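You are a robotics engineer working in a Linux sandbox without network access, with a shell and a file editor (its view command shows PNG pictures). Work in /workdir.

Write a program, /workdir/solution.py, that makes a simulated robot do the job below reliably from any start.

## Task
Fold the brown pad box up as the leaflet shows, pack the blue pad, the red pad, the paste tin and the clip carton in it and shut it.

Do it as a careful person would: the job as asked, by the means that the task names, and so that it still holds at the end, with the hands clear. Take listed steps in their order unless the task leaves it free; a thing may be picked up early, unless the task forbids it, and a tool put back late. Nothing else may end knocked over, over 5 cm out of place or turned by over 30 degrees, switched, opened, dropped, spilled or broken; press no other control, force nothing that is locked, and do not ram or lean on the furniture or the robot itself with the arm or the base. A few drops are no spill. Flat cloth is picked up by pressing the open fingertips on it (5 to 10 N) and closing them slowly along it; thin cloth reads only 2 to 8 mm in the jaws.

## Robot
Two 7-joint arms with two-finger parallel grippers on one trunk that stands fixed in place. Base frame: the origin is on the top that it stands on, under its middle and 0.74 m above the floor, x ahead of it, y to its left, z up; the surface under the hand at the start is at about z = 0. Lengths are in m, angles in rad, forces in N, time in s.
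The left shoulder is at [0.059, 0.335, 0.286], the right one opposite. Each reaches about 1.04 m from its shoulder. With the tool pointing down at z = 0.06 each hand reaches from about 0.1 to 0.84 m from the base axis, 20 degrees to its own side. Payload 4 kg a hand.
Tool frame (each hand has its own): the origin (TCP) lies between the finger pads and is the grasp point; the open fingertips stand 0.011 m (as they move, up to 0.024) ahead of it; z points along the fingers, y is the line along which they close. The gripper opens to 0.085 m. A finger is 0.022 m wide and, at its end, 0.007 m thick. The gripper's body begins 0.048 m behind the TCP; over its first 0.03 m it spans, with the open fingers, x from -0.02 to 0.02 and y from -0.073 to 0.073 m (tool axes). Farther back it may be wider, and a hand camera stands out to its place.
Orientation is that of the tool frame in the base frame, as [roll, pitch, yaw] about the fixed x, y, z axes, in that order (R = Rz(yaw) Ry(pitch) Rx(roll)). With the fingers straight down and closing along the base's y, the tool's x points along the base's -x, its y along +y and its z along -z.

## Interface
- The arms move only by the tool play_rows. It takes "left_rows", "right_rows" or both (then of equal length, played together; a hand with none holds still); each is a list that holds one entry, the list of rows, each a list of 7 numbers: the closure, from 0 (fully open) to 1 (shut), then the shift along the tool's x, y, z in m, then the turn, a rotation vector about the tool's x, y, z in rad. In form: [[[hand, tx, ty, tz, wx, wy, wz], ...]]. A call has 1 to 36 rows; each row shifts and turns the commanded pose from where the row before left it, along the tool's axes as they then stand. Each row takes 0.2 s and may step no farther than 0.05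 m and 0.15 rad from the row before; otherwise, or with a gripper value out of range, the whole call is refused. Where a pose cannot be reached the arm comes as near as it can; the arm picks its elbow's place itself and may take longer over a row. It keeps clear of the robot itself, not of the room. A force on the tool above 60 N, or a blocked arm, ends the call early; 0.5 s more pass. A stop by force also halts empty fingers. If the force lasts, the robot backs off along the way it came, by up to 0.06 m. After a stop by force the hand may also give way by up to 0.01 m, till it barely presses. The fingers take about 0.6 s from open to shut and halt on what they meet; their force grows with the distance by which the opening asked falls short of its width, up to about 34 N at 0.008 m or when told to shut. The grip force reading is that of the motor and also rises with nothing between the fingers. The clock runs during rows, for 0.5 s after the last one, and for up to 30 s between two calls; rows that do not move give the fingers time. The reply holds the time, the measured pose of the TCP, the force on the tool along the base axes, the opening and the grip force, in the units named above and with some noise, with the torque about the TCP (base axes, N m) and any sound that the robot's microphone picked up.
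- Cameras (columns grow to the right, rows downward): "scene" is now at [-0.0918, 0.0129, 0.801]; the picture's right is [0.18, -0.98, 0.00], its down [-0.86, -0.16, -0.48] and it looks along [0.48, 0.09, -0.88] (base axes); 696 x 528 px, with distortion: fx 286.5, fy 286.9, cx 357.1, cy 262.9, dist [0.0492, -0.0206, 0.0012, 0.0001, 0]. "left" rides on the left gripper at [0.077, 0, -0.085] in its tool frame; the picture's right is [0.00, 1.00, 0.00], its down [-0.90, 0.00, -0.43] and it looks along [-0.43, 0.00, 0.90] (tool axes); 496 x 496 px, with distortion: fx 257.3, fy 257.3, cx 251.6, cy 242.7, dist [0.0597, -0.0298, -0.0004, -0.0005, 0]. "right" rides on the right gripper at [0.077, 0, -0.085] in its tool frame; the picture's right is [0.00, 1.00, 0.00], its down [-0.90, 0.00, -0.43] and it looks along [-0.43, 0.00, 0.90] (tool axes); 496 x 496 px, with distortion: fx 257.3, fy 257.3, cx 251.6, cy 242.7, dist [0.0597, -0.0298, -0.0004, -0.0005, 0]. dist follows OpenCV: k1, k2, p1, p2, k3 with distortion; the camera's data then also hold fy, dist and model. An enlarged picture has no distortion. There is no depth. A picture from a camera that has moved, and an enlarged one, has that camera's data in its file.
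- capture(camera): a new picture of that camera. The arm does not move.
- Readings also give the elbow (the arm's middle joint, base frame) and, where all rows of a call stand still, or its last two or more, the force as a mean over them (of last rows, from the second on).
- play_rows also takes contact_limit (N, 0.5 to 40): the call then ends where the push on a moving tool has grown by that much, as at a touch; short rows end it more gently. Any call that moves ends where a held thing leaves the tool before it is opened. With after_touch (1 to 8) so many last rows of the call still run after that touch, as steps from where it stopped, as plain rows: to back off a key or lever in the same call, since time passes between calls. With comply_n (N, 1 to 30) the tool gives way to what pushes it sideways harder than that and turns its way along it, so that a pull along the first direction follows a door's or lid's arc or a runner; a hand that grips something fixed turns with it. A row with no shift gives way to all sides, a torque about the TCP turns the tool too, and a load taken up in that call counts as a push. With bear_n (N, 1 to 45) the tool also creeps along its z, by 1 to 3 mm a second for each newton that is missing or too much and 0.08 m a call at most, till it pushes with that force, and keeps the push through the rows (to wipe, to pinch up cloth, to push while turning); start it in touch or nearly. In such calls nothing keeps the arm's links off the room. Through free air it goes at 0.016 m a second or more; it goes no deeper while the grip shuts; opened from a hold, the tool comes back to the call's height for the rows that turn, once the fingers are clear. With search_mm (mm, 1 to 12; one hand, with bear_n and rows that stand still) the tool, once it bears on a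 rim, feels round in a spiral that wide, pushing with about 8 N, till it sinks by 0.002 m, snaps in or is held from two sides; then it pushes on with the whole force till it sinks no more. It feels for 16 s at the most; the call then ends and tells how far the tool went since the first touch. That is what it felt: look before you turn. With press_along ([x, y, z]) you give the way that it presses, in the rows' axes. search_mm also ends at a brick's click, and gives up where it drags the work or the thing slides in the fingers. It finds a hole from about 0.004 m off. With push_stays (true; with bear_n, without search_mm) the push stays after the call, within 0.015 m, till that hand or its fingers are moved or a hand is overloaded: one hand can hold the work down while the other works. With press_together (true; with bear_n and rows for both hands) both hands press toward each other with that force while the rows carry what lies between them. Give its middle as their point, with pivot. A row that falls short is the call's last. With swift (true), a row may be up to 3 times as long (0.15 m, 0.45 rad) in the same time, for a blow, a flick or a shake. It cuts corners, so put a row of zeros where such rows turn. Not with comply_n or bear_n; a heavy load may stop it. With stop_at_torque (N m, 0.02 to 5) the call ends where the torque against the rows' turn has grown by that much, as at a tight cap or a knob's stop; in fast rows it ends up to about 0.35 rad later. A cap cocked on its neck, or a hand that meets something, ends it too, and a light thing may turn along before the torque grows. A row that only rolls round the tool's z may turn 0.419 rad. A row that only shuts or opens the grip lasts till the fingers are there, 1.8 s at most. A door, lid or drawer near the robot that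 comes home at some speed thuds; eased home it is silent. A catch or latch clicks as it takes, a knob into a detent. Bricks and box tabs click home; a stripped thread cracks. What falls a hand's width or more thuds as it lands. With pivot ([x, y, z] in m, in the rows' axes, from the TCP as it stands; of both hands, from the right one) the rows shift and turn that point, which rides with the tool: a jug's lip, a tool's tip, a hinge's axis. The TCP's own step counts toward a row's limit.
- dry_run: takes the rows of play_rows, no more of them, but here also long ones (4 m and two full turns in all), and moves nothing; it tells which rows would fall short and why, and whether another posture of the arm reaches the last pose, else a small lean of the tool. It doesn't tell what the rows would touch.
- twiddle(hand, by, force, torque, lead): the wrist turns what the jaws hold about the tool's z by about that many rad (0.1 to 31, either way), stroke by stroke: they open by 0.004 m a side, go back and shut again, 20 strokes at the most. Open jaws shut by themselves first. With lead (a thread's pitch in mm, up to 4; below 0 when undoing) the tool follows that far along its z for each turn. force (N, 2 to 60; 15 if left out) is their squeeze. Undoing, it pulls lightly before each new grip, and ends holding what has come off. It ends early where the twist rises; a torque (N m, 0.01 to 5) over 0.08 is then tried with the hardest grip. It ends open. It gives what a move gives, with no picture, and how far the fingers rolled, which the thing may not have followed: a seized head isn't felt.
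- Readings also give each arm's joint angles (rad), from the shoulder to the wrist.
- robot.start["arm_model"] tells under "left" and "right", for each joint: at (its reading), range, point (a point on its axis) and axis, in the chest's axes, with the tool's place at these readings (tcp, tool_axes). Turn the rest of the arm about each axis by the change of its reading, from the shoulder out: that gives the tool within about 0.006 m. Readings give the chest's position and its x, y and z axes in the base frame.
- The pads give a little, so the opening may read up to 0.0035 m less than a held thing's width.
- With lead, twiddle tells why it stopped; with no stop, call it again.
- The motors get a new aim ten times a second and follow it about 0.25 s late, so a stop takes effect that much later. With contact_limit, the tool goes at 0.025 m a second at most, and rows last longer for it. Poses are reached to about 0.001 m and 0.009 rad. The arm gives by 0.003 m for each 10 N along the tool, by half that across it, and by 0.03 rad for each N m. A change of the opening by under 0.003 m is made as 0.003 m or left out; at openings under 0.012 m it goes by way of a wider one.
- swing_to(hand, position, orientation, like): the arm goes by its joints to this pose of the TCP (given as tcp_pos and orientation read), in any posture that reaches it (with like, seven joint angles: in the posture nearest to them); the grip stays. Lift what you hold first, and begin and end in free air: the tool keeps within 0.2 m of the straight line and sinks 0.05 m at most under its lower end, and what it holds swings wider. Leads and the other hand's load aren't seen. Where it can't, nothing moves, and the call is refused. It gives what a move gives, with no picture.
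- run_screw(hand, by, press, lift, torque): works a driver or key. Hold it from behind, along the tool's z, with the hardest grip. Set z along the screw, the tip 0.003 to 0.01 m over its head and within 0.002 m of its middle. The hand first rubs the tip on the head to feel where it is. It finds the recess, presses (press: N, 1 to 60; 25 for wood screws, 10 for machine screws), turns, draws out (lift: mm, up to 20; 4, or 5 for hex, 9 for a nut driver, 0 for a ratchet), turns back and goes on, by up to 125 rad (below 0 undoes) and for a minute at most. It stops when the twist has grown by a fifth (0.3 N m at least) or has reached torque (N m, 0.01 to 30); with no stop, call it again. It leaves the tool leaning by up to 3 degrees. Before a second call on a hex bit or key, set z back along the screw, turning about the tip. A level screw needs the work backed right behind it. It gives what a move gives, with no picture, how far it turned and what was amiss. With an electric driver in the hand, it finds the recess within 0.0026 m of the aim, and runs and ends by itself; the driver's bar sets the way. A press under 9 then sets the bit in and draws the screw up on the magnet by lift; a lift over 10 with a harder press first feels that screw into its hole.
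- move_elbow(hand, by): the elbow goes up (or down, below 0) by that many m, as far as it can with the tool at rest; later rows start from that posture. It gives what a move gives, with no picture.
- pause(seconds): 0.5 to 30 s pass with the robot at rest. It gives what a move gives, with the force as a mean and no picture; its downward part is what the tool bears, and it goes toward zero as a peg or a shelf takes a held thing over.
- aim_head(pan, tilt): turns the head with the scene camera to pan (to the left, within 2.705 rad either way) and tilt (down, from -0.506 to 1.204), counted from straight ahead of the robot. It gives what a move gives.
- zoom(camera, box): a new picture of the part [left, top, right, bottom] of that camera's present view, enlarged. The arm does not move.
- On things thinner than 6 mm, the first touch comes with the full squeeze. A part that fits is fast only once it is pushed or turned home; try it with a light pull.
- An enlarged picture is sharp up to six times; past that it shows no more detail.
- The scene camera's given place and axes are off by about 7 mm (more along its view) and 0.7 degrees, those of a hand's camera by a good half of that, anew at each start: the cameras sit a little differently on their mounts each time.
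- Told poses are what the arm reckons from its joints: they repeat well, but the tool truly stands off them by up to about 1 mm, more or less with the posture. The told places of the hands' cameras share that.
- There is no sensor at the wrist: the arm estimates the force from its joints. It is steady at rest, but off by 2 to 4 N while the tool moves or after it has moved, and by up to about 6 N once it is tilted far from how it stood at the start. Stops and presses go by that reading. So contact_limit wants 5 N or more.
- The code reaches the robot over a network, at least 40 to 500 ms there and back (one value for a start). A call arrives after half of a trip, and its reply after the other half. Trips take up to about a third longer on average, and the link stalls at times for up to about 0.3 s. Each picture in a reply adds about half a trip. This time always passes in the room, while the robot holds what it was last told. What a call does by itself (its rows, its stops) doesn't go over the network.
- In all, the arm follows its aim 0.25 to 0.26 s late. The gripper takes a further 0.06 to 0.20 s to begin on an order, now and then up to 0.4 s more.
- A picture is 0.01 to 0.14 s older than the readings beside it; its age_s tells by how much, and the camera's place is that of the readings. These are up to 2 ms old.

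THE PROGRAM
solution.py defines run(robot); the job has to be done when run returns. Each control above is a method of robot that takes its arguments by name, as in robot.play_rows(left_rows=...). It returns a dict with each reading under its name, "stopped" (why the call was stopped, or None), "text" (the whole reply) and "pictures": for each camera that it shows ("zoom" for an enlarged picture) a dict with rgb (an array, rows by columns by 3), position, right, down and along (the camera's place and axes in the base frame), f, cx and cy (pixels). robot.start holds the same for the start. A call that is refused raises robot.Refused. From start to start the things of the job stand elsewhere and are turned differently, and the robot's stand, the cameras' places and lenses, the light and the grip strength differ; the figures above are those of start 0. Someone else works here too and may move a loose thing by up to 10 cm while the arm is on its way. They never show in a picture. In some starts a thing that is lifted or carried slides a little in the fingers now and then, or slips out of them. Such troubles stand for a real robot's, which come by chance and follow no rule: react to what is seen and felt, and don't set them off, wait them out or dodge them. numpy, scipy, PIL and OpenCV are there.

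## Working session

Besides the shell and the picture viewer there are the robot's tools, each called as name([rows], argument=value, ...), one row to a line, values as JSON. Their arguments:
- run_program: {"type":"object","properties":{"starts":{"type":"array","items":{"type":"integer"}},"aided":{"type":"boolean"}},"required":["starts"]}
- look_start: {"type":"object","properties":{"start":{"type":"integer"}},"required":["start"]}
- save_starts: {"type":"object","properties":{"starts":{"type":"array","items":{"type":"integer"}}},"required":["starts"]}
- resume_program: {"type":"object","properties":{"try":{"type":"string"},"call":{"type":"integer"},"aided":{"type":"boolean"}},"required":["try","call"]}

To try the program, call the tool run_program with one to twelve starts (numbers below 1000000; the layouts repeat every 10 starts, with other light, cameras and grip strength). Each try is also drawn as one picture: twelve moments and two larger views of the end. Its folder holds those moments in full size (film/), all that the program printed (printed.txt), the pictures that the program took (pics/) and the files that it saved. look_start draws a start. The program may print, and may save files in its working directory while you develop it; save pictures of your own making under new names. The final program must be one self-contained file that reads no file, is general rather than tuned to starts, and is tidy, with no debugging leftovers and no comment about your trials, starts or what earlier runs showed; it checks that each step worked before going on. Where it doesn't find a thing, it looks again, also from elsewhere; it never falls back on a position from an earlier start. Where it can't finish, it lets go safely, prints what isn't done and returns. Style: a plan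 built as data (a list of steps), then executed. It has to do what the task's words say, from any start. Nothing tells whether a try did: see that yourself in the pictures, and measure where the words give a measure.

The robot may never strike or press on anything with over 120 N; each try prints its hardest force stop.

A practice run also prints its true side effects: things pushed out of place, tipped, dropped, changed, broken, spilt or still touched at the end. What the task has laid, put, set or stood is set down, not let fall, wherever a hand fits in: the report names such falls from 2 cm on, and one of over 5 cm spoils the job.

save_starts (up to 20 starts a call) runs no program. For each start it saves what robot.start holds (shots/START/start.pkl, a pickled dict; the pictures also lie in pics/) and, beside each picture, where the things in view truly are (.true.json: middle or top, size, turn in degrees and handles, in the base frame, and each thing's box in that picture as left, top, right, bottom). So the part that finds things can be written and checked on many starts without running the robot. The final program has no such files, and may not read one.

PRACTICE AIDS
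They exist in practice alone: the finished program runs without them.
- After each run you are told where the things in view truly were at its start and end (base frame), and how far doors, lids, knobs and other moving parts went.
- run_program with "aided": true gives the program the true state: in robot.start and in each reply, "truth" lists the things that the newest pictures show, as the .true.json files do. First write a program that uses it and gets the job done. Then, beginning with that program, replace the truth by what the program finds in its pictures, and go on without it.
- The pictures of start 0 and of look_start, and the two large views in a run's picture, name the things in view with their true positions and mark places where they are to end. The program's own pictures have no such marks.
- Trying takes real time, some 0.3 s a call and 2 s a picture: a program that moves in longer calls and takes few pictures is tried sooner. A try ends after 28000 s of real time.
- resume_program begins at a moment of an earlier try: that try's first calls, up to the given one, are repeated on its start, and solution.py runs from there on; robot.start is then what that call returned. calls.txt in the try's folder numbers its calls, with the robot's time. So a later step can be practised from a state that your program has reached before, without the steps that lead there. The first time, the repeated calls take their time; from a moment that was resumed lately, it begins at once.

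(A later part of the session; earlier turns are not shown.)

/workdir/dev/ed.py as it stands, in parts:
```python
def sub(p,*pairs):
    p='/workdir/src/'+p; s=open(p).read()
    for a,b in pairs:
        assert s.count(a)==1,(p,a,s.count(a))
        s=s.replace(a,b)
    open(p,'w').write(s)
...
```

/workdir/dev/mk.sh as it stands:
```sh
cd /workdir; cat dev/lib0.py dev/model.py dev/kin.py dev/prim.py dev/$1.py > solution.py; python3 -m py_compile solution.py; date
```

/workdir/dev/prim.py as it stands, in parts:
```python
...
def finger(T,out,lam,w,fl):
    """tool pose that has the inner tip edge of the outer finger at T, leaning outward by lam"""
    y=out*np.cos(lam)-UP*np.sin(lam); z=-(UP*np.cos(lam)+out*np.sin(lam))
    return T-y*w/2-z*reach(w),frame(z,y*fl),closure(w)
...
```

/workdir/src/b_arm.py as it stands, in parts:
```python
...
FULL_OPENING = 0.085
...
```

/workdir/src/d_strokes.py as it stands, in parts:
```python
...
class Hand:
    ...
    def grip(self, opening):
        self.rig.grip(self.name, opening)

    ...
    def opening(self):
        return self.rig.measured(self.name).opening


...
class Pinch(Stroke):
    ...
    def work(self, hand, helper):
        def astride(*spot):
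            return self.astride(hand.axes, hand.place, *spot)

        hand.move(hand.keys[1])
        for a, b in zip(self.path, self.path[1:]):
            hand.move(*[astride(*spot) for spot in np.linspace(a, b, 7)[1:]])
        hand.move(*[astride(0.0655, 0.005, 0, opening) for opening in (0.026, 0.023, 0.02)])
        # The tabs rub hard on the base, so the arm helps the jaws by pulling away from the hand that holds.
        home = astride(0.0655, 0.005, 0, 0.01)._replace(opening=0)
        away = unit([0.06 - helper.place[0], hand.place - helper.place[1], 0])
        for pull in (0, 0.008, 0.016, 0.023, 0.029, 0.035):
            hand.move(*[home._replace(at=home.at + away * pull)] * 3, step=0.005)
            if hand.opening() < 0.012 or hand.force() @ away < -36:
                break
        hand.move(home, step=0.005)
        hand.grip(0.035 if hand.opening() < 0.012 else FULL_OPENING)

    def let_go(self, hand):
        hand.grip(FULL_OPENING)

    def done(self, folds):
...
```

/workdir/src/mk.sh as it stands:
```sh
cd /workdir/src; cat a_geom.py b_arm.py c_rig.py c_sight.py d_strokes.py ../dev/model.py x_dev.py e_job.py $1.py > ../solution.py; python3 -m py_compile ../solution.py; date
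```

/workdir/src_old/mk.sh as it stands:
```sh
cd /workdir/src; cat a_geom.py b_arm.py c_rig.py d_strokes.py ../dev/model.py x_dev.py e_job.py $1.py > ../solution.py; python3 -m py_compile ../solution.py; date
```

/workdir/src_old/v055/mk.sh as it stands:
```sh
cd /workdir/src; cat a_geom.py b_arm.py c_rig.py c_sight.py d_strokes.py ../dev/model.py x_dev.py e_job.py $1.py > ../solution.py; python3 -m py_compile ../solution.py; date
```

```bash
cd /workdir; cat src/e_job.py
```

```text
# ---------------------------------------------------------------- the job

def side(name):
    return Crease(name + " side", (0, 0.04, -0.04), 145, 88, carried=(name + " front ear", name + " back ear"), press=25)


def wing(name):
    return Crease(name + " wing", (0, 0.012, -0.012), 160, 97, LID_SPOTS, press=10)


PLAN = [
    ("fold the left side up", side("left")),
    ("fold the right side up", side("right")),
    ("turn the left front ear in", Ear("left front ear", 150)),
    ("turn the right front ear in", Ear("right front ear", 150)),
    ("turn the left back ear in", Ear("left back ear", 165)),
    ("turn the right back ear in", Ear("right back ear", 165)),
    ("crease the top of the front wall", TopCrease()),
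    ("raise the front wall", RaiseFront()),
    ("roll it over the ears till its tabs sit in the slots", Pinch()),
    ("fold the left wing of the lid up", wing("left")),
    ("fold the right wing of the lid up", wing("right")),
    ("fold the tuck of the lid up", Crease("tuck", (0, 0.04, -0.04, 0.075, -0.075), 105, 41, TUCK_SPOTS, edge=21)),
    ("raise the back wall", RaiseBack()),
    ("pack the blue pad", Pack("blue pad", 0.045, False, (-0.028, -0.054))),
    ("pack the red pad", Pack("red pad", 0.045, False, (-0.028, 0.054))),
    ("pack the paste tin", Pack("paste tin", 0.044, True, (0.0235, 0.055))),
    ("pack the clip carton", Pack("clip carton", 0.07, True, (0.0235, -0.035))),
    ("shut the lid", Close()),
]


def around(point, radius):
    return point + radius * np.array([AHEAD, LEFT, -AHEAD, -LEFT])


class Job:
    """What is known of the box and the things, and how each kind of step is done and checked."""

    def __init__(self, robot):
        self.rig = Rig(robot)
        self.eyes = Eyes(self.rig)
        self.box, self.firm, self.views = ORIGIN, {}, []
        self.things, self.packed = {}, {}
        self.places, self.place = {}, None

    # ------------------------------------------------------------ looking

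    def glance(self, guesses=({},), loose=(), cameras=CAMERAS, least=0.55):
        """Follow the box from where the arms stand, from each guess at its folds; the loose creases may stand anyhow.

        Gives the best fit and those that do about as well, or none if the pictures do not show the box clearly."""
        boxes = [self.box.folded(guess) for guess in guesses]
        views = self.views = self.eyes.look(np.vstack([box.points() for box in boxes]), cameras)
        note(self, views, 'look', loose)  #D
        fits = [track(box, views, self.firm) for box in boxes]
        if loose:
            fits += [align(unfolded(fit, views, loose), views, self.firm) for fit in fits]
        scores = np.array([evidence(fit, views) for fit in fits])
        check(self, fits[scores.argmax()], views, loose, fits, scores)  #D
        fits = [fits[n] for n in np.argsort(-scores) if scores[n] > scores.max() - 15]
        if clearness(fits[0], views) < least:
            return []
        self.box = fits[0]
        return fits

    def face_box(self):
        self.eyes.face(self.box.at(-0.05, 0))

    def look(self, guesses=({},), loose=()):
        """Find the box: where it was, then with the arms out of the way, then with its folds sprung back, then anywhere."""
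        for attempt in range(5):
            if attempt:
                self.stand_clear(room=0.05 * attempt)
            if attempt > 1:
                loose = tuple(name for name in PANELS if name in loose or self.box.folds[name] > 8 and name not in self.firm)
            if attempt > 2:
                self.box = discover(self.box, self.eyes.panorama(0.4 * (attempt - 3)), self.firm)
                self.face_box()
            fits = self.glance(guesses, loose)
            if fits:
                return fits
        raise Failed("the box is not to be seen")

    def sighting(self, name, views, expected, radius, least=0.55):
        """The thing where the pictures show it on the bench, within a radius of the expected place and at its height; or None."""
        found = recognise(name, views, expected, radius, self.rig.bench)
        check_thing(self, name, views, found, expected, radius)  #D
        return found[0][1] if found and found[0][0] > least else None

    def spot(self, name, views, expected=ANYWHERE, radius=0.65):
        """The same for a thing that may lie on the board or lower; its likeliest places are looked at enlarged."""
        bench, judged = self.rig.bench, []
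        found = recognise(name, views, at_height(expected, 0.007), radius, bench)
        check_thing(self, name, views, found, at_height(expected, 0.007), radius)  #D
        for score, guess in found:
            if score > 0.3 and len(judged) < 3 and all(norm(guess.at - other.at) > 0.03 for other in judged):
                judged.append(guess)
                floor = 0.012 if bench.board[Bench.cells(guess.at)[:2]] or not bench.board.any() else 0.002
                thing = self.sighting(name, views + [self.eyes.closeup(around(guess.at, 0.07))], at_height(guess, floor), 0.03)
                if thing:
                    return thing
        return None

    def seek(self, name):
        """Find a thing: near where it was, then with the arms out of the way, then anywhere on the bench."""
        last = self.things[name]
        for attempt in range(4):
            if attempt:
                self.stand_clear(last.at, 0.06 * attempt)
            if attempt > 1:
                thing = self.spot(name, self.eyes.panorama(0.4 * (attempt - 2)))
                self.face_box()
            else:
                thing = self.spot(name, self.eyes.look(around(last.at, 0.13), CAMERAS), last, 0.15 + 0.05 * attempt)
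            if thing:
                self.things[name] = thing
                return
        raise Failed(f"the {name} is not to be seen")

    def look_round(self):
        """Find the box, the things and the clear part of the bench; the arms go out of the way if one is not seen."""
        rig, eyes = self.rig, self.eyes
        for attempt, offset in enumerate((0, 0.4, -0.3)):
            if attempt:
                self.stand_clear(0.3 * AHEAD, 0.1 * attempt)
            views = eyes.panorama(offset)
            note(self, views, 'round', ())  #D
            box = eyes.learn(discover(ORIGIN, views, self.firm), views)
            views = [eyes.read(view.picture, "scene") for view in views]
            rig.bench = survey(views, rig.shape(), np.zeros(GROUND.shape[:2], bool))
            self.things = {name: self.spot(name, views) for name in LOOKS}
            self.box = box or ORIGIN
            if box and all(self.things.values()) and self.glance(cameras=("scene",)):
                rig.bench = survey(views, rig.shape(), board_under(self.things.values()))
                return
        raise Failed("the box or one of the things is not to be seen")

    def calibrate(self, hands):
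        """Look at the flat blank from two opposite sides, which shows how the cameras sit on their mounts."""
        rig = self.rig
        menu = make_menu([Option(6 * norm(np.add(spot, (0.03, 0))), [Pose([*spot, 0.2] + 0.03 * level(a), tool_axes(-UP, level(a)), 0.0)], None, a)
                          for spot in grid((-0.1, -0.03, 0.04, 0.1), (-0.07, 0, 0.07)) for a in np.arange(12) * np.pi / 6])

        def cost(couple):
            a, b = couple
            return a.cost + b.cost + 2 * np.cos(a.option.place - b.option.place) + 0.1 * np.abs(a.joints - b.joints).max()

        for _ in range(3):
            self.face_box()
            views = []
            for hand in hands:
                found = ways(rig.arms, hand, placed(menu, self.box), rig.bench, rig.joints(hand))
                for way in min(itertools.combinations(found[:150], 2), key=cost, default=()):
                    if rig.take_places([way], self.obstacles()):
                        views.append(self.eyes.view(hand))
            self.stand_clear()
            views += self.eyes.look(self.box.points(), ("scene",))
            note(self, views, 'calib', ())  #D
            box = self.eyes.learn(self.box, views)
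            if box:
                self.box = box
                check(self, box, views)  #D
                return
            self.look()
        raise Failed("the cameras do not agree on where the box lies")

    def obstacles(self):
        return self.box.standing()

    # ------------------------------------------------------------ choosing

    def teams(self, stroke, menus, box, count=1, now=False, tried=()):
        """The cheapest ways to do a stroke, as (cost, worker, helper); now counts in the travel from the present postures."""
        rig, found = self.rig, []

        def ways_of(hand, menu, most):
            return ways(rig.arms, hand, placed(menu, box), rig.bench, rig.joints(hand) if now else None, most, tried)

        for hand, other in OTHER.items():
            workers = ways_of(hand, menus[0], 80 if now else 30)
            if len(menus) == 1:
                found += [(way.cost, way) for way in workers]
            elif workers:
                found += pairs(workers, ways_of(other, menus[1], 300), stroke, count)
        return sorted(found, key=lambda team: team[0])[:count]

    def carries(self, pack, box, tried=()):
        """The ways to take a thing to the tray, the cheapest first."""
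        rig, found = self.rig, []
        for hand in HANDS:
            found += ways(rig.arms, hand, pack.menu(rig.arms, hand, rig.bench, self.things, box), rig.bench, rig.joints(hand), tried=tried)
        return sorted(found, key=lambda way: way.cost)

    def roomy_places(self, swept):
        """The present place, then those where the blank lies on the bench and its flaps clear the robot, with a penalty for each."""
        bench, arms = self.rig.bench, self.rig.arms.values()
        places = np.array([self.box.place, *itertools.product(CELLS[24:-24:2], CELLS[16:-16:2], rad(np.arange(-180, 180, 15)))])
        body, flat = (np.vstack([ORIGIN.spread(name, PANELS[name].outline) for name in names]) for names in (("base", "lid"), PANELS))
        places = places[bench.support(scattered(body, places)).min(1) > 0.01]
        margin = bench.margin(scattered(flat, places)).min(1)
        places, margin = places[margin > 0.012], margin[margin > 0.012]
        swept = np.unique(np.round(swept / 0.03), axis=0) * 0.03
        room = to_capsules(scattered(swept, places), 0, MAST + [arm.column for arm in arms])
        far = np.max([norm(places[:, :2] - arm.shoulder[:2], axis=1) for arm in arms], 0)
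        penalty = 6 * np.maximum(1 - room / 0.14, 0) ** 2 + 3 * np.maximum(1 - margin / 0.06, 0) ** 2 + 10 * np.maximum(far - 0.65, 0)
        order = np.argsort(penalty + 2 * apart(places, self.box.place))
        order = order[room[order] > 0.03][:300]
        here = penalty[order][apart(places[order], self.box.place) == 0]
        return np.vstack([self.box.place, places[order]]), np.append(here.min(initial=np.inf), penalty[order])

    def awkwardness(self, step, box, menus):
        """How much more a step costs at a place than where there is plenty of room."""
        found = [team[0] for team in self.teams(step, menus, box)] if menus else [way.cost for way in self.carries(step, box)]
        return max(min(found, default=np.inf) - step.fair, 0)

    def choose_places(self, first, shunned=()):
        """Choose a place for the box at each step from this one on, so that all have room and it is seldom moved.

        The cheapest sequence is found from hopeful guesses, which are replaced by true costs along it till none is left."""
        steps = [step for _, step in PLAN]
        steps = steps[steps.index(first):]
        states = [ORIGIN.folded(self.box.folds)]
        for step in steps:
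            states.append(states[-1].folded(step.result))
        menus = [step.menus(state) for step, state in zip(steps, states)]
        places, penalty = self.roomy_places(np.vstack([step.swept(state) for step, state in zip(steps, states)]))
        distance = apart(places[:, None], places)
        moves = np.where(distance > 0, 1.2 + 5 * distance, 0)
        standing = np.tile(penalty / len(PLAN), (len(steps), 1))
        standing[0] += sum(6 * np.exp(-(apart(places, place) / 0.05) ** 2) for place in shunned)
        extra, known = np.zeros(standing.shape), np.zeros(standing.shape, bool)
        trouble, checked = np.ones(len(steps)), set()
        count = 0; t0 = time.time()  #D
        while True:
            total, sources = np.where(np.arange(len(places)), np.inf, 0), []
            for k in range(len(steps)):
                through = total[:, None] + moves * (1 if len(states[k].standing()) else 0.4)
                sources.append(through.argmin(0))
                total = through.min(0) + extra[k] + standing[k]
            if not np.isfinite(total.min()):
                raise Failed("there is no room to work on the box")
            path = [total.argmin()]
            for source in sources[:0:-1]:
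                path.insert(0, source[path[0]])
            doubts = [k for k, n in enumerate(path) if not known[k, n]]
            tows = [(k, a, b) for k, (a, b) in enumerate(zip([0] + path, path))
                    if a != b and (k, a, b) not in checked and len(states[k].standing())]
            if tows:
                k, a, b = tows[0]
                checked.add(tows[0])
                if self.course(states[k].moved(places[a]), places[b])[1] > 0.003:
                    moves += 3 * np.exp(-(distance[a, :, None] ** 2 + distance[b] ** 2) / 0.06 ** 2) * (distance > 0)
                    moves[a, b] += 30
                    print('   no tow', k, places[a], places[b])  #D
            elif doubts:
                k = max(doubts, key=trouble.__getitem__)
                n = path[k]
                cost = self.awkwardness(steps[k], states[k].moved(places[n]), menus[k])
                extra[k] = np.where(known[k], extra[k], np.maximum(extra[k], min(cost, 4) * np.exp(-(distance[n] / 0.05) ** 2)))
                extra[k, n], known[k, n] = cost + cost ** 2 / 4, True
                trouble[k] += 0.3 * (min(cost, 8) - trouble[k])
                count += 1  #D
            else:
                print('places', total.min(), count, len(places), '%.0fs' % (time.time() - t0), extra[range(len(path)), path].round(1))  #D
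                for k, n in enumerate(path): (k == 0 or n != path[k - 1]) and print('   from', k, places[n] * [1, 1, 57.3])  #D
                self.places.update(zip(steps, places[path]))
                self.place = self.places[first]
                return

    # ------------------------------------------------------------ doing

    def course(self, box, goal):
        """Places that lead the box to a goal, and by how much it comes too near to something on the way."""
        rig, here, shape = self.rig, box.place, box.moved(ORIGIN.place)
        rim = np.vstack([shape.spread(name, panel.outline) for name, panel in PANELS.items()])
        standing = np.unique(np.round(shape.standing() / 0.02), axis=0) * 0.02
        middles = np.array([[0.0, 0, 0], [-0.1, 0, 0]])
        posts = MAST[:-1] + [arm.column for arm in rig.arms.values()]

        def room(places):
            free = to_capsules(scattered(standing, places), 0.02, posts) if len(standing) else 1
            return np.minimum(np.minimum(rig.bench.margin(scattered(rim, places)).min(-1) - 0.02, free),
                              rig.bench.support(scattered(middles, places)).min(-1) - 0.06)

        spin = wrap(goal[2] - here[2])
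        goals = [np.append(goal[:2], here[2] + a) for a in (spin, spin - 2 * np.pi * np.sign(spin))[:1 + (abs(spin) > 2)]]
        path = np.linspace(here, goals[0], 25)
        least = min(room(path[[0, -1]]).min(), 0)
        if room(path).min() < least - 0.002:
            path = min((detour(here, (here + end) / 2, end, room, np.array([1, 1, 0.2]), 24) for end in goals),
                       key=lambda found: found[1])[0]
        return path, least - room(path).min() - 0.005

    def slide(self):
        """Bring the box to the place chosen for the work, in as few legs as the arms' reach allows.

        Once the lid is up, the sides cannot be pinched any more and the box stays where it is."""
        kind = Tow if len(self.box.standing()) else Slide
        for _ in range(8):
            if apart(self.box.place, self.place) < kind.tolerance or self.box.folds["back"] > 60:
                return
            course, found = self.course(self.box, self.place)[0], []
            for share in (24, 18, 12, 6):
                stroke = kind(self.box, course[:share + 1:3])
                found += [(cost + (24 - share) / 3, course[share], stroke, team)
                          for cost, *team in self.teams(stroke, stroke.menus(self.box), self.box, 2, True)]
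                if any(entry[0] < (30 - share) / 3 for entry in found):
                    break
            for c_, goal, stroke, team in sorted(found, key=lambda entry: entry[0])[:5]:
                print('slide', self.box.place, '->', goal, [(w.hand, w.option.place) for w in team], '%.1f' % c_)  #D
                hands = self.take_up(stroke, team)
                if hands:
                    if apart(self.box.place, course[0]) < 0.012:
                        if self.attempt(stroke, *hands):
                            self.box = self.box.moved(goal)
                        self.look()
                    break
            else:
                return

    def take_up(self, stroke, team):
        """Bring the hands over the box and look at it from there; gives the hands, if the arms can go on."""
        hands = [Hand(self, way) for way in team]
        if self.rig.take_places(team[::-1], self.obstacles()) and self.rig.reaches(stroke.rehearsal(*hands)):
            if self.glance():
                return hands
            self.look()
        return None

    def attempt(self, step, hand, *others):
        """Go through a step and lift the hands; tells whether nothing got in its way."""
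        try:
            step.perform(hand, *others)
            return True
        except (Stuck, self.rig.robot.Refused) as trouble:
            print(f"  {trouble}")
            step.let_go(hand)
            return False
        finally:
            self.rig.rise(hand.name, OTHER[hand.name])

    def stand_clear(self, point=None, room=0.02):
        """Take both arms away from the box, or from a point, and out of the head's sight of it."""
        points = self.box.points()[::12] if point is None else around(point * [1, 1, 0], 0.06)
        sight = np.linspace(points, MAST[-1][0], 8)[:-2].reshape(-1, 3)
        for hand in HANDS * 2:
            self.rig.stand_aside(hand, sight, self.obstacles(), room)

    def approach(self, stroke, tried):
        """Bring both hands over the box for a stroke; ways like those tried before are shunned."""
        shunned = []
        for attempt in range(12):
            if attempt in (4, 8):
                shunned += [self.box.place, self.place]
                self.choose_places(stroke, shunned)
            if apart(self.box.place, self.place) > (0.02 if attempt else 0.03):
                self.slide()
            planned = self.box.place
            found = self.teams(stroke, stroke.menus(self.box), self.box, 3, True, tried)
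            print('  costs', ['%.1f' % f[0] for f in found])  #D
            if not found or found[0][0] > stroke.fair + 2.5 and not attempt:
                continue
            _, *team = found[0]
            print('  ', *['%s z%s x%s %s c%.1f' % (w.hand, w.option.axes[:, 2].round(2), w.option.axes[:, 0].round(1), w.option.place, w.cost) for w in team])  #D
            hands = self.take_up(stroke, team)
            if apart(self.box.place, planned) > 0.015:
                continue
            tried += team
            if hands:
                return hands
        raise Failed("the arms find no way to the box")

    def fold(self, stroke):
        """Do a stroke, and again till the box shows its result."""
        tried = []
        for _ in range(5):
            hands = self.approach(stroke, tried)
            guesses = [{**self.box.folds, **outcome} for outcome in stroke.outcomes()]
            self.attempt(stroke, *hands)
            fits = self.glance(guesses, stroke.moving)
            if len({stroke.done(fit.folds) for fit in fits}) != 1:
                self.stand_clear()
                fits = self.look(guesses, stroke.moving)
            show(self.rig, hands[0].name, 'REST')  #D
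            for fit in fits:
                if stroke.done(fit.folds):
                    self.box = fit.folded(stroke.locks)
                    self.firm.update(stroke.locks)
                    return
            print('   AGAIN')  #D
        raise Failed("the card does not stay as it should")

    def fetch(self, pack, tried):
        """Bring a hand over a thing and look at it from there; gives the hand, if nothing has been moved meanwhile."""
        rig, place, planned = self.rig, self.box.place, self.things[pack.name]
        pack.choose_spot(self.packed)
        for way in self.carries(pack, self.box, tried)[:6]:
            print('  ', way.hand, '%.1f' % way.cost, pack.spot)  #D
            tried.append(way)
            if rig.take_places([way], self.obstacles()) and rig.reaches({way.hand: way.option.keys[1:]}):
                self.glance(cameras=("scene", way.hand))
                thing = self.sighting(pack.name, self.views[-1:], planned, 0.02, CLOSE_UP)
                if not thing or apart(self.box.place, place) > 0.015 or np.cos(2 * (thing.heading - planned.heading)) < 0.8 and not pack.round:
                    return None
                self.things[pack.name] = thing
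                return Hand(self, way)
        if not pack.done(in_box(self.box, planned), {}):
            self.place = self.box.place + np.append(0.05 * unit(self.box.at(0, 0) - planned.at)[:2], 0)
        return None

    def pack(self, pack):
        """Take a thing to the tray, and again till it is seen to lie there; the box makes way if no hand can get at it.

        What has slipped into the tray is taken again and set down, if the fingers fit round it."""
        tried, doubts = [], 0
        for _ in range(12):
            self.things.update({name: on_bench(self.box, thing) for name, thing in self.packed.items()})
            self.packed.pop(pack.name, None)
            self.seek(pack.name)
            thing = in_box(self.box, self.things[pack.name])
            if pack.done(thing, self.packed):
                if not doubts:
                    print('   packed', thing.at, '%.0f' % np.rad2deg(thing.heading))  #D
                    self.packed[pack.name] = thing
                    return
                doubts -= 1
            if apart(self.box.place, self.place) > 0.03:
                self.slide()
            hand = self.fetch(pack, tried)
            if hand:
                doubts = 0 if self.attempt(pack, hand, self.things[pack.name]) else 1
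            self.look()
        raise Failed(f"the {pack.name} does not come to lie in the tray")

    def prepare(self):
        """Find everything, and bring the blank to where there is room to fold it."""
        self.look_round()
        self.calibrate(("left",))
        self.choose_places(PLAN[0][1])
        self.slide()
        self.calibrate(HANDS)

    def do(self, step):
        """Do a step of the plan; the things are looked at once more before the lid hides them."""
        self.place = self.places[step]
        if isinstance(step, Close):
            for pack in [other for other in self.places if isinstance(other, Pack)]:
                self.pack(pack)
        (self.fold if isinstance(step, Stroke) else self.pack)(step)

    def leave(self):
        """Let go of everything and take the hands away."""
        self.rig.rise(*HANDS)
        if self.rig.bench:
            self.stand_clear()
```

```bash
cd /workdir; cat src/c_rig.py; cat src/a_geom.py
```

```text
# ---------------------------------------------------------------- moving the arms

POSTURES = np.array([[-2.95, -0.5, -1.8, 0.6, -2.95, -1.95, -2.95], [2.95, 1.5, 1.8, 2.48, 2.95, 1.95, 2.95]])
TUCKED = np.array([0, -0.3, 0, 2.25, 0, 1.19, 0])
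RAISED = np.array([0, 0.15, 0, 1.65, 0, 1.34, 0])


class Rig:
    """The robot, with the poses that its hands were last told to take."""

    def __init__(self, robot):
        self.robot = robot
        self.reading = robot.start
        chest = np.array(robot.start["chest position"])
        self.arms = {hand: Arm(robot.start["arm_model"][hand], chest) for hand in HANDS}
        self.aim = {hand: self.measured(hand) for hand in HANDS}
        self.random = np.random.default_rng(0)
        self.bench = None

    def call(self, control, **arguments):
        reply = getattr(self.robot, control)(**arguments)
        if "left_tcp_pos" in reply:
            self.reading = reply
        return reply

    def measured(self, hand):
        axes = Rotation.from_euler("xyz", self.reading[hand + "_orientation"]).as_matrix()
        opening = float(np.clip(self.reading[hand + "_gripper_width"], 0, FULL_OPENING))
        return Pose(np.array(self.reading[hand + "_tcp_pos"], float), axes, opening * (opening > 0.002))

    def settle(self, hand):
        """Go on from where the hand has come to stand."""
        self.aim[hand] = self.measured(hand)._replace(opening=self.aim[hand].opening)
        return self.aim[hand]

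    def force(self, hand):
        return np.array(self.reading[hand + "_contact_force"], float)

    def joints(self, hand):
        return np.array(self.reading[hand + "_joint angles"], float)

    def body(self, hand):
        return self.arms[hand].spheres(self.joints(hand), self.aim[hand].opening)

    def shape(self):
        """Spheres round the whole robot but its head."""
        posts = MAST[:-1] + [arm.column for arm in self.arms.values()]
        parts = [(np.linspace(a, b, 24)[:22], np.full(22, r)) for a, b, r in posts] + [self.body(hand) for hand in HANDS]
        return np.vstack([centres for centres, _ in parts]), np.concatenate([radii for _, radii in parts]) + 0.012

    def lag(self, hand):
        """How far the hand stands from where it was sent."""
        return self.measured(hand).at - self.aim[hand].at

    @staticmethod
    def between(start, poses, step):
        """The poses with others put in, so that each is one row from the one before."""
        path = []
        for pose in poses:
            spin = Rotation.from_matrix(start.axes.T @ pose.axes).as_rotvec()
            count = max(1, int(np.ceil(max(norm(pose.at - start.at) / step, norm(spin) / 0.14))))
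            for f in np.arange(1, count + 1) / count:
                path.append(Pose(start.at + (pose.at - start.at) * f,
                                 start.axes @ Rotation.from_rotvec(spin * f).as_matrix(),
                                 start.opening + (pose.opening - start.opening) * f))
            start = pose
        return path

    @staticmethod
    def rows(start, path):
        return [[[closure(b.opening), *map(float, (b.at - a.at) @ a.axes),
                  *map(float, Rotation.from_matrix(a.axes.T @ b.axes).as_rotvec())]
                 for a, b in zip([start] + path, path)]]

    def play(self, poses, step=0.04, carrying=False, **options):
        """Take each hand through its poses; tells whether that ran to its end.

        Card that slides out of half-open fingers also stops the robot, which matters only when carrying."""
        paths = {hand: self.between(self.aim[hand], list(poses[hand]), step) for hand in poses}
        length = max(map(len, paths.values()))
        paths = {hand: path + path[-1:] * (length - len(path)) for hand, path in paths.items()}
        reply = self.call("play_rows", **{hand + "_rows": self.rows(self.aim[hand], path[:36]) for hand, path in paths.items()}, **options)
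        stopped = reply["stopped"] or ""
        row = re.search(r"row (\d+)", stopped)
        played = int(row[1]) if row else min(length, 36)
        self.aim.update({hand: path[played - 1] for hand, path in paths.items()})
        if stopped:
            aims = dict(self.aim)
            for hand in HANDS:
                self.settle(hand)
            if carrying or "held thing" not in stopped:
                return False
            self.play({hand: [aims[hand]] for hand in HANDS if hand in paths or norm(aims[hand].at - self.aim[hand].at) > 0.002}, 0.008)
        return played == length or self.play({hand: path[played:] for hand, path in paths.items()}, step, carrying, **options)

    def move(self, hand, *poses, **options):
        return self.play({hand: poses}, **options)

    def shift(self, hand, by, **options):
        return self.move(hand, self.aim[hand]._replace(at=self.aim[hand].at + by), **options)

    def grip(self, hand, opening):
        if abs(opening - self.aim[hand].opening) > 0.001:
            self.move(hand, self.aim[hand]._replace(opening=opening))

    def reaches(self, poses):
        """Whether each arm can follow its poses from the posture that it has."""
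        reply = self.robot.dry_run(**{hand + "_rows": self.rows(self.aim[hand], list(poses[hand])) for hand in poses})
        return "fall short" not in reply["text"]

    def rise(self, *hands):
        for hand in hands + hands[:-1]:
            pose = hovering(self.aim[hand])
            if pose.at[2] > self.aim[hand].at[2] + 0.005:
                self.move(hand, pose)
                if norm(self.lag(hand)) > 0.004:
                    self.settle(hand)

    def clearance(self, hand, joints, obstacles):
        """The room round an arm that travels through these postures."""
        arm, other = self.arms[hand], self.arms[OTHER[hand]]
        centres, radii = arm.spheres(joints, self.aim[hand].opening)
        n = len(HAND_RADII)
        folded = norm(centres[..., :n, None, :] - centres[..., None, n:n + 5:2, :], axis=-1).min(-1) - radii[:n] - LINK_RADII[0]
        return np.min([to_capsules(centres, radii, MAST + [other.column]), arm.fence(centres),
                       to_capsules(centres[..., :n, :], radii[:n], [arm.column]), folded.min(-1),
                       norm(centres[..., n - 1, :2] - arm.shoulder[:2], axis=-1) - 0.11,
                       gap(centres, radii, *self.body(OTHER[hand])) - 0.012, (centres[..., 2] - radii).min(-1) - 0.05,
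                       gap(centres[..., :n, :], radii[:n], obstacles[obstacles[:, 2] > 0.045], 0.005),
                       self.bench.room(centres, radii)], 0)

    def route(self, hand, goal, obstacles):
        """Postures to pass through on a clear way to the goal, or None."""
        start = self.joints(hand)
        at_start, at_goal = self.clearance(hand, np.array([start, goal]), obstacles)

        def clear(a, b):
            a, b = np.broadcast_arrays(np.atleast_2d(a), b)
            good = np.arange(len(a))
            for samples in (3, 22):
                joints = a[good, None] + (b - a)[good, None] * np.linspace(0, 1, samples + 1)[1:, None]
                wanted = np.minimum(at_start + 0.04 * np.abs(joints - start).max(-1), at_goal + 0.04 * np.abs(joints - goal).max(-1))
                if len(good):
                    good = good[(self.clearance(hand, joints, obstacles) > np.minimum(wanted, 0.025) - 0.005).all(1)]
            return good

        if at_goal < -0.004:
            return None
        trees = [[[start]], [[goal]]]  # the ways found so far from each end
        for growth in range(24):
            near, far = (np.array([branch[-1] for branch in tree]) for tree in trees)
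            lengths = norm(near[:, None] - far, axis=-1)
            lengths *= self.random.uniform(1, 2, lengths.shape)
            i, j = np.unravel_index(np.argsort(lengths, None)[:200], lengths.shape)
            joined = [trees[0][i[n]] + trees[1][j[n]][::-1] for n in clear(near[i], far[j])]
            if joined:
                rest, route = min(joined, key=lambda way: norm(np.diff(way, axis=0), axis=1).sum()), []
                while len(rest) > 1:
                    rest = rest[1 + max(clear(rest[0], np.array(rest[1:])), default=0):]
                    route.append(rest[0])
                return route
            for tree, tips in zip(trees, (near, far)):
                vias = self.scatter(start, goal, 0.2 + 0.1 * (growth % 6))
                parents = (norm(vias[:, None] - tips, axis=-1) * self.random.uniform(1, 1.5, (len(vias), len(tips)))).argmin(1)
                vias += (tips[parents] - vias) * self.random.uniform(-0.5, 0.9, (len(vias), 1)).clip(0)
                tree += [tree[parents[n]] + [vias[n]] for n in clear(tips[parents], vias)]
        return None

    def scatter(self, start, goal, spread, count=150):
        """Postures between two others, more or less drawn in."""
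        vias = start + (goal - start) * self.random.uniform(0, 1, (count, 7))
        drawn = np.array([TUCKED, RAISED])[self.random.integers(2, size=count)]
        flipped = np.abs(vias[:, 4]) > 1.6
        drawn[flipped, 4:6] = np.column_stack([2.9 * np.sign(vias[:, 4]), -drawn[:, 5]])[flipped]
        vias[:, 1:6] += (drawn - vias)[:, 1:6] * self.random.uniform(0, 1, (count, 1))
        return np.clip(vias + self.random.normal(0, spread, vias.shape) * [1, 0.5, 1, 0.5, 1, 1, 1], *POSTURES)

    def swing(self, hand, goal, pose=None, halvings=3):
        """Go straight by the joints, in hops short enough for swing_to to take the same way; tells whether it did."""
        arm, start = self.arms[hand], self.joints(hand)
        tcp, axes, points, _ = arm.forward(np.linspace(start, goal, 12))
        direct = (to_segment(tcp, tcp[0], tcp[-1] + 1e-6).max() < 0.1 and tcp[:, 2].min() > tcp[[0, -1], 2].min() - 0.03
                  and np.abs(goal - start)[:6].max() < 1.3)
        if direct or not halvings:
            end = pose or Pose(tcp[-1], axes[-1], 0)
            try:
                reply = self.call("swing_to", hand=hand, position=end.at.tolist(), like=goal.tolist(),
                                  orientation=Rotation.from_matrix(end.axes).as_euler("xyz").tolist())
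            except self.robot.Refused:
                print('    room', self.clearance(hand, np.array([start, goal]), np.zeros((0, 3))), start, goal)  #D
                if halvings < 3:
                    return False
            else:
                end = self.measured(hand) if reply["stopped"] else end
                self.aim[hand] = end._replace(opening=self.aim[hand].opening)
                return not reply["stopped"] and norm(self.reading[hand + "_elbow"] - points[-1, 3]) < 0.04
        return self.swing(hand, (start + goal) / 2, None, halvings - 1) and self.swing(hand, goal, pose, halvings - 1)

    def make_room(self, hand, obstacles):
        """Ease a hand away from whatever it stands close to."""
        joints = self.joints(hand) + self.random.normal(0, 0.06, (200, 7))
        room = self.clearance(hand, np.vstack([joints, self.joints(hand)]), obstacles)
        tcp, axes, _, _ = self.arms[hand].forward(joints)
        room[:-1] -= np.maximum(self.aim[hand].at[2] - tcp[:, 2], 0)
        if room[-1] < 0.008 and room.argmax() < len(joints):
            self.move(hand, Pose(tcp[room.argmax()], axes[room.argmax()], self.aim[hand].opening))

    def travel(self, hand, joints, obstacles, pose=None):
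        """Bring an arm through free air to a posture, which is that of the pose if one is given."""
        self.rise(hand)
        if pose and np.abs(joints - self.joints(hand)).max() < 0.03:
            return self.move(hand, pose._replace(opening=self.aim[hand].opening))
        for _ in range(3):
            route = self.route(hand, joints, obstacles)
            if route is None:
                return False
            if all(self.swing(hand, via) for via in route[:-1]) and self.swing(hand, joints, pose):
                return True
            self.make_room(hand, obstacles)
        return False

    def stand_aside(self, hand, centres, obstacles, room=0.08):
        """Take an arm the shortest way to where it is well clear of these points."""
        arm, now = self.arms[hand], self.joints(hand)
        self.rise(hand)
        if gap(*self.body(hand), centres, 0.05) > room:
            return True
        joints = np.array([[pan, *shape[1:6], roll] for pan in np.linspace(-2.9, 2.9, 21) for shape in (TUCKED, RAISED)
                           for roll in np.clip(now[6] + np.array([-1.5, 0, 1.5]), -2.9, 2.9)])
        cost = (np.abs(joints - now) @ [1, 0.5, 0.3, 0.3, 0.2, 0.2, 0.2] + tightness(self.clearance(hand, joints, obstacles) - 0.01)
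                + 60 * np.maximum(room - gap(*arm.spheres(joints, self.aim[hand].opening), centres, 0.05), 0))
        return any(self.travel(hand, joints[n], obstacles) for n in np.argsort(cost)[:9:2] if np.isfinite(cost[n]))

    def take_places(self, wanted, obstacles):
        """Bring each hand over the start of its way, in an order that keeps them apart; an idle arm stands aside."""
        self.rise(*HANDS)
        swept = {way.hand: way.centres.reshape(-1, 3) for way in wanted}
        for hand in set(HANDS) - set(swept):
            self.stand_aside(hand, swept[OTHER[hand]], obstacles)
        waiting = {way.hand: way for way in wanted}
        for attempt in range(4):
            for hand in [*waiting, *waiting][:2 * len(waiting) - 1]:
                if hand in waiting and self.travel(hand, waiting[hand].joints, obstacles, waiting[hand].start):
                    del waiting[hand]
            if not waiting:
                return self.play({way.hand: [way.start] for way in wanted})
            way = list(waiting.values())[attempt % len(waiting)]
            passage = self.arms[way.hand].spheres(np.linspace(self.joints(way.hand), way.joints, 8), 0.0)[0]
            self.stand_aside(OTHER[way.hand], passage.reshape(-1, 3), obstacles, 0.1 + 0.05 * attempt)
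            waiting = {way.hand: way, **{other.hand: other for other in wanted}}
        return False

    def bear(self, hand, push, idle=None):
        """Lower a hand that stands on or just over the work till it presses with about that force."""
        depth = 0.004 + push / 5000 if idle is None else 0.002
        idle = self.force(hand)[2] if idle is None else idle
        for _ in range(5):
            self.shift(hand, -UP * depth, step=0.004)
            missing = push - (self.force(hand)[2] - idle)
            if missing < 0.12 * push:
                return True
            depth = min(missing / 2600, 0.006)
        return False


"""Fold a die-cut mailer box, pack it and shut it with two arms."""
import itertools
import re
from collections import namedtuple

import cv2
import numpy as np
from scipy import fft, ndimage
from scipy.optimize import least_squares
from scipy.spatial import ConvexHull
from scipy.spatial.transform import Rotation

# ---------------------------------------------------------------- geometry

AHEAD, LEFT, UP = np.eye(3)
HANDS = ("left", "right")
OTHER = {"left": "right", "right": "left"}
rad = np.deg2rad
norm = np.linalg.norm


class Failed(Exception):
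    """A step could not be done."""


class Stuck(Failed):
    """One try at a step went wrong."""


def unit(v):
    v = np.asarray(v, float)
    return v / np.maximum(norm(v, axis=-1, keepdims=True), 1e-12)


def turn(axis, angle):
    return Rotation.from_rotvec(unit(axis) * angle).as_matrix()


def about(axis, angles):
    """Rotations about one axis by many angles."""
    k = np.cross(np.eye(3), axis)
    angles = angles[..., None, None]
    return np.eye(3) + np.sin(angles) * k + (1 - np.cos(angles)) * (k @ k)


def wrap(angle):
    return (angle + np.pi) % (2 * np.pi) - np.pi


def tool_axes(z, x):
    """Orientation with the fingers along z and the camera's side toward x."""
    z = unit(z)
    x = unit(x - z * (x @ z))
    return np.column_stack([x, np.cross(z, x), z])


def leaning(toward, degrees, camera):
    """Fingers down, the wrist tipped toward a level direction."""
    upright = tool_axes(-UP, camera)
    return turn(np.cross(UP, toward), rad(degrees)) @ upright


def level(angle):
    return np.array([np.cos(angle), np.sin(angle), 0.0])


def to_segment(points, a, b):
    along = np.clip((points - a) @ (b - a) / ((b - a) @ (b - a)), 0, 1)
    return norm(points - a - along[..., None] * (b - a), axis=-1)


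def gap(centres, radii, others, other_radii):
    """Smallest gap between each set of spheres (..., n, 3) and some other spheres (m, 3)."""
    if not len(others) or not len(centres):
        return np.full(centres.shape[:-2], 1.0)
    a, b = centres.reshape(-1, 3).astype(np.float32), others.astype(np.float32)
    square = (a * a).sum(1)[:, None] + (b * b).sum(1) - 2 * a @ b.T
    nearest = (np.sqrt(np.maximum(square, 0)) - np.float32(other_radii)).min(1)
    return (nearest.reshape(centres.shape[:-1]) - radii).min(-1)


def outside_by(hull, points):
    """How far points lie outside a level convex outline; below zero inside it."""
    return (points[..., :2] @ hull.equations[:, :2].T + hull.equations[:, 2]).max(-1)


def fill(outline, step):
    """Points along a convex outline and on a grid inside it."""
    outline = np.asarray(outline, float)
    points = [np.linspace(a, b, int(norm(b - a) / step) + 1, endpoint=False)
              for a, b in zip(outline, np.roll(outline, -1, 0))]
    low, high = outline.min(0), outline.max(0)
    axes = [np.linspace(a, b, int((b - a) / step) + 2)[1:-1] for a, b in zip(low, high)]
    points.append(np.array(list(itertools.product(*axes))).reshape(-1, 2))
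    return np.vstack(points)


# ---------------------------------------------------------------- the box
# Flat coordinates of the blank: v toward the front wall, u to the left, from the middle of the base.

CARD = 0.003
Panel = namedtuple("Panel", "parent hinge out outline")


def strip(v0, u0, v1, u1):
    return [(v0, -u0), (v1, -u1), (v1, u1), (v0, u0)]


def blank_panels():
    panels = {
        "base": Panel(None, (0, 0), (1, 0), strip(-0.064, 0.119, 0.064, 0.119)),
        "front": Panel("base", (0.064, 0), (1, 0), strip(0.064, 0.12, 0.1075, 0.12)),
        "rim": Panel("front", (0.1075, 0), (1, 0), strip(0.1075, 0.116, 0.1137, 0.116)),
        "inner": Panel("rim", (0.1137, 0), (1, 0), strip(0.1137, 0.116, 0.1545, 0.113)),
        "back": Panel("base", (-0.064, 0), (-1, 0), strip(-0.064, 0.119, -0.107, 0.119)),
        "lid": Panel("back", (-0.107, 0), (-1, 0), strip(-0.107, 0.1145, -0.2245, 0.1145)),
        "tuck": Panel("lid", (-0.2245, 0), (-1, 0), strip(-0.2245, 0.109, -0.259, 0.098)),
    }
    for name, s in (("left", 1), ("right", -1)):
        def mirrored(*corners):
            return [(v, s * u) for v, u in corners]
        side = name + " side"
        panels[side] = Panel("base", (0, s * 0.119), (0, s), mirrored(
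            (-0.061, 0.119), (0.061, 0.119), (0.061, 0.161), (-0.061, 0.161)))
        panels[name + " front ear"] = Panel(side, (0.061, s * 0.119), (1, 0), mirrored(
            (0.061, 0.122), (0.116, 0.122), (0.116, 0.15), (0.096, 0.1595), (0.061, 0.1595)))
        panels[name + " back ear"] = Panel(side, (-0.061, s * 0.119), (-1, 0), mirrored(
            (-0.061, 0.122), (-0.1105, 0.122), (-0.1105, 0.15), (-0.09, 0.1595), (-0.061, 0.1595)))
        panels[name + " wing"] = Panel("lid", (-0.1775, s * 0.1145), (0, s), mirrored(
            (-0.112, 0.1145), (-0.217, 0.1145), (-0.2035, 0.149), (-0.151, 0.149), (-0.135, 0.141), (-0.121, 0.1285)))
    return panels


PANELS = blank_panels()
PANEL_POINTS = {name: fill(panel.outline, 0.02) for name, panel in PANELS.items()}


def apart(a, b):
    """How far two places of the box differ, as the way that its corners would have to go."""
    return norm(a[..., :2] - b[..., :2], axis=-1) + 0.2 * np.abs(wrap(a[..., 2] - b[..., 2]))


def scattered(points, places):
    """Points of the box, for many places of it."""
    return points @ np.swapaxes(about(UP, places[..., 2]), -1, -2) + places[..., None, :] * [1, 1, 0]


class Box:
    """Where the box lies (x, y, heading of its front) and how far each crease is folded, in degrees."""

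    def __init__(self, place, folds=None):
        self.place = np.array(place, float)
        self.folds = dict(dict.fromkeys(PANELS, 0.0), **(folds or {}))

    def moved(self, place):
        return Box(place, self.folds)

    def folded(self, folds):
        return Box(self.place, dict(self.folds, **folds))

    def frame(self, name="base"):
        """Rotation and shift that take a panel's flat coordinates to the robot's base frame."""
        panel = PANELS[name]
        if panel.parent is None:
            return turn(UP, self.place[2]), np.array([self.place[0], self.place[1], 0.0])
        rotation, shift = self.frame(panel.parent)
        hinge = np.array([*panel.hinge, CARD / 2])
        fold = turn(np.cross([*panel.out, 0], UP), rad(self.folds[name]))
        return rotation @ fold, shift + rotation @ (hinge - fold @ hinge)

    def at(self, v, u, z=0.0, name="base"):
        rotation, shift = self.frame(name)
        return rotation @ np.array([v, u, z]) + shift

    def way(self, v, u, z=0.0, name="base"):
        return self.frame(name)[0] @ np.array([v, u, z], float)

    def local(self, point):
        rotation, shift = self.frame()
        return (point - shift) @ rotation

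    def spread(self, name, flat, z=CARD / 2):
        rotation, shift = self.frame(name)
        return np.column_stack([flat, np.full(len(flat), z)]) @ rotation.T + shift

    def points(self, without=()):
        return np.vstack([self.spread(name, flat) for name, flat in PANEL_POINTS.items() if name not in without])

    def standing(self, without=()):
        points = self.points(without)
        return points[points[:, 2] > 0.008]
```

```bash
cd /workdir/dev; python3 - <<'E'
from ed import *
sub('../src/d_strokes.py',
("""        hand.grip(0.035 if hand.opening() < 0.012 else FULL_OPENING)

    def let_go(self, hand):
        hand.grip(FULL_OPENING)
""","""        hand.grip(0.035)
        # Without the click of its tabs the inner wall springs back, and would hang on a finger.
        if "click" not in hand.rig.reading["text"]:
            self.let_go(hand)

    def let_go(self, hand):
        hand.grip(FULL_OPENING)
"""))
E
cat ed.py | head -30; cd /workdir; grep -n "click" runs/065_start*/calls.txt | cut -c1-220 | head -30; cat src/x_dev.py | head -120
```

```text
def sub(p,*pairs):
    p='/workdir/src/'+p; s=open(p).read()
    for a,b in pairs:
        assert s.count(a)==1,(p,a,s.count(a))
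        s=s.replace(a,b)
    open(p,'w').write(s)
def between(p,a,b,new):
    p='/workdir/src/'+p; s=open(p).read(); i=s.index(a); j=s.index(b,i) if b else len(s)
    open(p,'w').write(s[:i]+new+s[j:])
np.set_printoptions(precision=3, suppress=True, linewidth=170)
import time, sys
NAMES = {'front': 'front wall', 'rim': 'wall top', 'inner': 'inner wall', 'back': 'back wall', 'lid': 'lid', 'tuck': 'lid flap'}
for a_, b_ in (('left', 'right'), ('right', 'left')):
    NAMES.update({a_ + ' side': b_ + ' side', a_ + ' front ear': b_ + ' front ear', a_ + ' back ear': b_ + ' back ear', a_ + ' wing': b_ + ' lid wing'})
TRUTH = {}
KNOWN = {}
MUTE = set()
class Spy:
    def __init__(s, robot):
        s._r = robot; s.Refused = robot.Refused; s.start = dict(robot.start); s.calls = 0; s.t = robot.start['t']
        if 'arm_model' not in s.start: s.start['arm_model'] = MODEL; s.start['chest position'] = [0, 0, 0.2858]
        s.note(s.start)
    def note(s, r):
        for t in r.get('truth', []) or []: TRUTH[t['name'].replace('brown pad box ', '')] = t
        if r.get('stopped'): print('   STOP', r['stopped'])
        if 't' in r: s.t = r['t']
        for l in r.get('text', '').split('\n'):
            if l and not l.startswith(('t:', 'left_', 'right_', 'chest', 'head', 'every row', 'stopped in', 'stops so far')) and 'fall short' not in l and 'joints allow' not in l and l != 'taken' and 'of its own' not in l: print('    >>', l[:150])
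        return r
    def __getattr__(s, k):
        f = getattr(s._r, k)
        def g(**kw):
            s.calls += 1
            try: r = s.note(f(**kw))
            except s.Refused as e: print('   refused', k, e); raise
            if k == 'swing_to':
                d = np.abs(np.array(r[kw['hand'] + '_joint angles']) - kw['like']).max()
                if d > 0.15: print('   swing off like by %.2f' % d, np.array(r[kw['hand'] + '_joint angles']), np.array(kw['like']))
            if k == 'pause' and 0: pass
            if k == 'dry_run' and 'fall short' in r['text']: print('   dry', r['text'][:260])
            return r
        return g
def true_box():
    t = TRUTH['brown pad box']; a = rad(t['yaw'] - 90)
    if 'left side' in TRUTH and 'right side' in TRUTH:
        l, r = np.array(TRUTH['right side']['pivot']), np.array(TRUTH['left side']['pivot'])
        b = np.arctan2(l[1] - r[1], l[0] - r[0]) - np.pi / 2
        if abs(wrap(2 * (b - a))) < rad(3): a = b
    return Box([*t['centre'][:2], a], dict(KNOWN, **{k: TRUTH[n]['now'] for k, n in NAMES.items() if n in TRUTH}))
def true_things():
    return {k: Thing(np.array([*TRUTH[k]['centre'][:2], TRUTH[k]['foot_top_z'][0]]), rad(TRUTH[k]['yaw'])) for k in ('blue pad', 'red pad', 'paste tin', 'clip carton') if k in TRUTH}
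SHORT = {'front': 'F', 'rim': 'R', 'inner': 'I', 'back': 'B', 'lid': 'L', 'tuck': 'T', 'left side': 'lS', 'right side': 'rS', 'left front ear': 'lfe', 'right front ear': 'rfe', 'left back ear': 'lbe', 'right back ear': 'rbe', 'left wing': 'lW', 'right wing': 'rW'}
JOB = []
def fs(b): return ' '.join('%s%.0f' % (s, b.folds[k]) for k, s in SHORT.items() if abs(b.folds[k]) > 1 and k not in MUTE)
def show(rig, hand, what):
    b = true_box() if TRUTH else JOB[0].box; R = b.frame()[0]
    print('  %-7s' % what, fs(b) if TRUTH or what in ('REST', 'END') else '', '| lag', np.round(rig.lag(hand) @ R * 1e3).astype(int), 'F', np.round(rig.force(hand) @ R).astype(int),
          'w%.0f' % (rig.measured(hand).opening * 1e3), '| %.3f %.3f %.0f' % (*b.place[:2], np.rad2deg(b.place[2])), '#%d %.0fs' % (rig.robot.calls, rig.robot.t))
def err(b, t):
    d = t.local(b.at(0, 0)); return np.array([d[0] * 1e3, d[1] * 1e3, np.rad2deg(wrap(b.place[2] - t.place[2]))]).round(1)
def check(job, best, views, loose=(), fits=(), scores=()):
    c = clearness(best, views); e = err(best, true_box()) if TRUTH else np.zeros(3); KNOWN.update(best.folds)
    if loose or c < 0.6 or norm(e[:2]) > 2 or abs(e[2]) > 0.8 or apart(best.place, job.box.place) > 0.012:
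        print('   SEE %.2f' % c, 'err', e, 'moved %.3f' % apart(best.place, job.box.place), *['| %s %.0f' % ([round(f.folds[k]) for k in loose], s) for f, s in zip(fits, scores) if loose and s > max(scores) - 30], '#%d' % job.rig.robot.calls)
def check_thing(job, name, views, found, middle, radius):
    note(job, views, 'thing', (name, middle.at, radius, middle.heading))
    t = true_things().get(name)
    print('   THING', name[:4], 'r%.2f' % radius, ['%.2f' % a for a, _ in found[:3]], *([((found[0][1].at - t.at) * 1e3).round(0), '%.0f' % np.rad2deg(wrap(2 * (found[0][1].heading - t.heading)) / 2)] if t and found else [found[0][1].at] if found else []), '#%d' % job.rig.robot.calls)

def true_board():
    c = np.array([TRUTH[k]['centre'] for k in ('blue pad', 'red pad', 'paste tin', 'clip carton')]); d = c[0] - c[-1]
    l = np.abs((GROUND - c.mean(0)) @ turn(UP, np.arctan2(d[1], d[0])))
    return (l[..., 1] < 0.075) & (l[..., 0] < 0.17)
import pickle
def keep(name, obj):
    pickle.dump(obj, open(name + '.pkl', 'wb'))
def snap(rig, tag, box=None, cams=('scene', 'left', 'right')):
    pics = {}
    for c in cams:
        if c == 'scene' and box is not None: r = rig.call('zoom', camera=c, box=box); pics[c] = r['pictures']['zoom']
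        else: r = rig.call('capture', camera=c); pics[c] = r['pictures'][c]
    keep('snap_%03d_%s' % (rig.robot.calls, tag), dict(pics=pics, truth=dict(TRUTH), reading={k: v for k, v in rig.reading.items() if k not in ('pictures', 'truth', 'text')}, model=rig.robot.start['arm_model']))
    return pics
def proj(pic, P):
    P = np.asarray(P, float) - pic['position']; z = P @ pic['along']
    return np.stack([pic['f'] * (P @ pic['right']) / z + pic['cx'], pic['f'] * (P @ pic['down']) / z + pic['cy']], -1)

def state_of(job):
    return dict(things={k: t and (t.at.tolist(), float(t.heading)) for k, t in job.things.items()}, packed={k: (t.at.tolist(), float(t.heading)) for k, t in job.packed.items()},
                places=[p.tolist() for p in job.places.values()], bench=job.rig.bench and (job.rig.bench.wood, job.rig.bench.things, job.rig.bench.board))
def note(job, views, tag, judged):
    import copy
    rig = job.rig
    pics = [(v.camera, dict(v.picture, rgb=cv2.imencode('.png', v.picture['rgb'])[1])) for v in views]
    keep('snap_%04d_%s' % (rig.robot.calls, tag), dict(pics=pics, truth=copy.deepcopy(TRUTH), judged=judged, place=job.box.place, folds=job.box.folds, body=rig.shape(), step=getattr(job, 'doing', None),
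         mounts=copy.deepcopy(job.eyes.mounts), casts=dict(job.eyes.casts), firm=dict(job.firm), state=state_of(job), reading={k: v for k, v in rig.reading.items() if k not in ('pictures', 'truth', 'text')}))

def resumed(robot, blob):
    import base64, zlib
    s = pickle.loads(zlib.decompress(base64.b64decode(blob))); st = s['state']
    robot = Spy(robot); job = Job(robot); JOB.append(job); robot.calls = s['call']
    job.box = Box(s['place'], s['folds']); KNOWN.update(s['folds']); job.firm = s['firm']; job.rig.bench = Bench(*st['bench'])
    job.eyes.mounts, job.eyes.casts = s['mounts'], s['casts']
    job.things = {k: Thing(np.array(a), h) for k, (a, h) in st['things'].items()}; job.packed = {k: Thing(np.array(a), h) for k, (a, h) in st['packed'].items()}
    job.places = dict(zip([x for _, x in PLAN], map(np.array, st['places']))); job.place = job.box.place
    job.eyes.scene = job.eyes.view('scene')
    return job
def go_on(job, first, last=17):
    for k, (name, step) in enumerate(PLAN):
        if first <= k <= last:
            print('==', k, name, '#%d' % job.rig.robot.calls); job.doing = k
            job.do(step)
        if k <= last: MUTE.update(p for p in getattr(step, 'result', ()) if 'wing' in p or k == 8)
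        if k == 8 <= last: MUTE.update(('left back ear', 'right back ear'))
    job.leave()
    job.look(); MUTE.clear(); show(job.rig, 'left', 'END')
def run(robot):
    try: run_(robot)
    except Exception as e:
        import traceback; traceback.print_exc(limit=-2, file=sys.stdout)
    print('-' * 1800)
```

```bash
cd /workdir; sh src/mk.sh m1; cat dev/sum.sh dev/log.sh
```

```text
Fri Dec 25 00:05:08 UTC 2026
# sum.sh RUN : troubles of each start
for d in /workdir/runs/$1_start*; do echo "## ${d##*/}"; awk '/^== /{k=$2} /AGAIN|STOP|refused|^  the |no tow|Traceback|Error|>>/{print "[" k "]" substr($0,1,100)}' $d/printed.txt | grep -v "held thing\|as was asked\|touch\|click" | sed 's/  */ /g; s/row [0-9]*/row/g; s/it found no way there; nothing moved//' | uniq -c | sed 's/^ *//' | head -${2:-14}; done
# log.sh RUN FROM TO : steps FROM..TO of a run, shortened
grep -v '^-*$' /workdir/runs/$1/printed.txt | sed -n "/^== $2 /,/^== $3 /p" | sed 's/ lbe[0-9]* rbe[0-9]*//; s/; the commanded pose.*//; s/(the readings.*//; s/  */ /g' | cut -c1-${4:-170}
```

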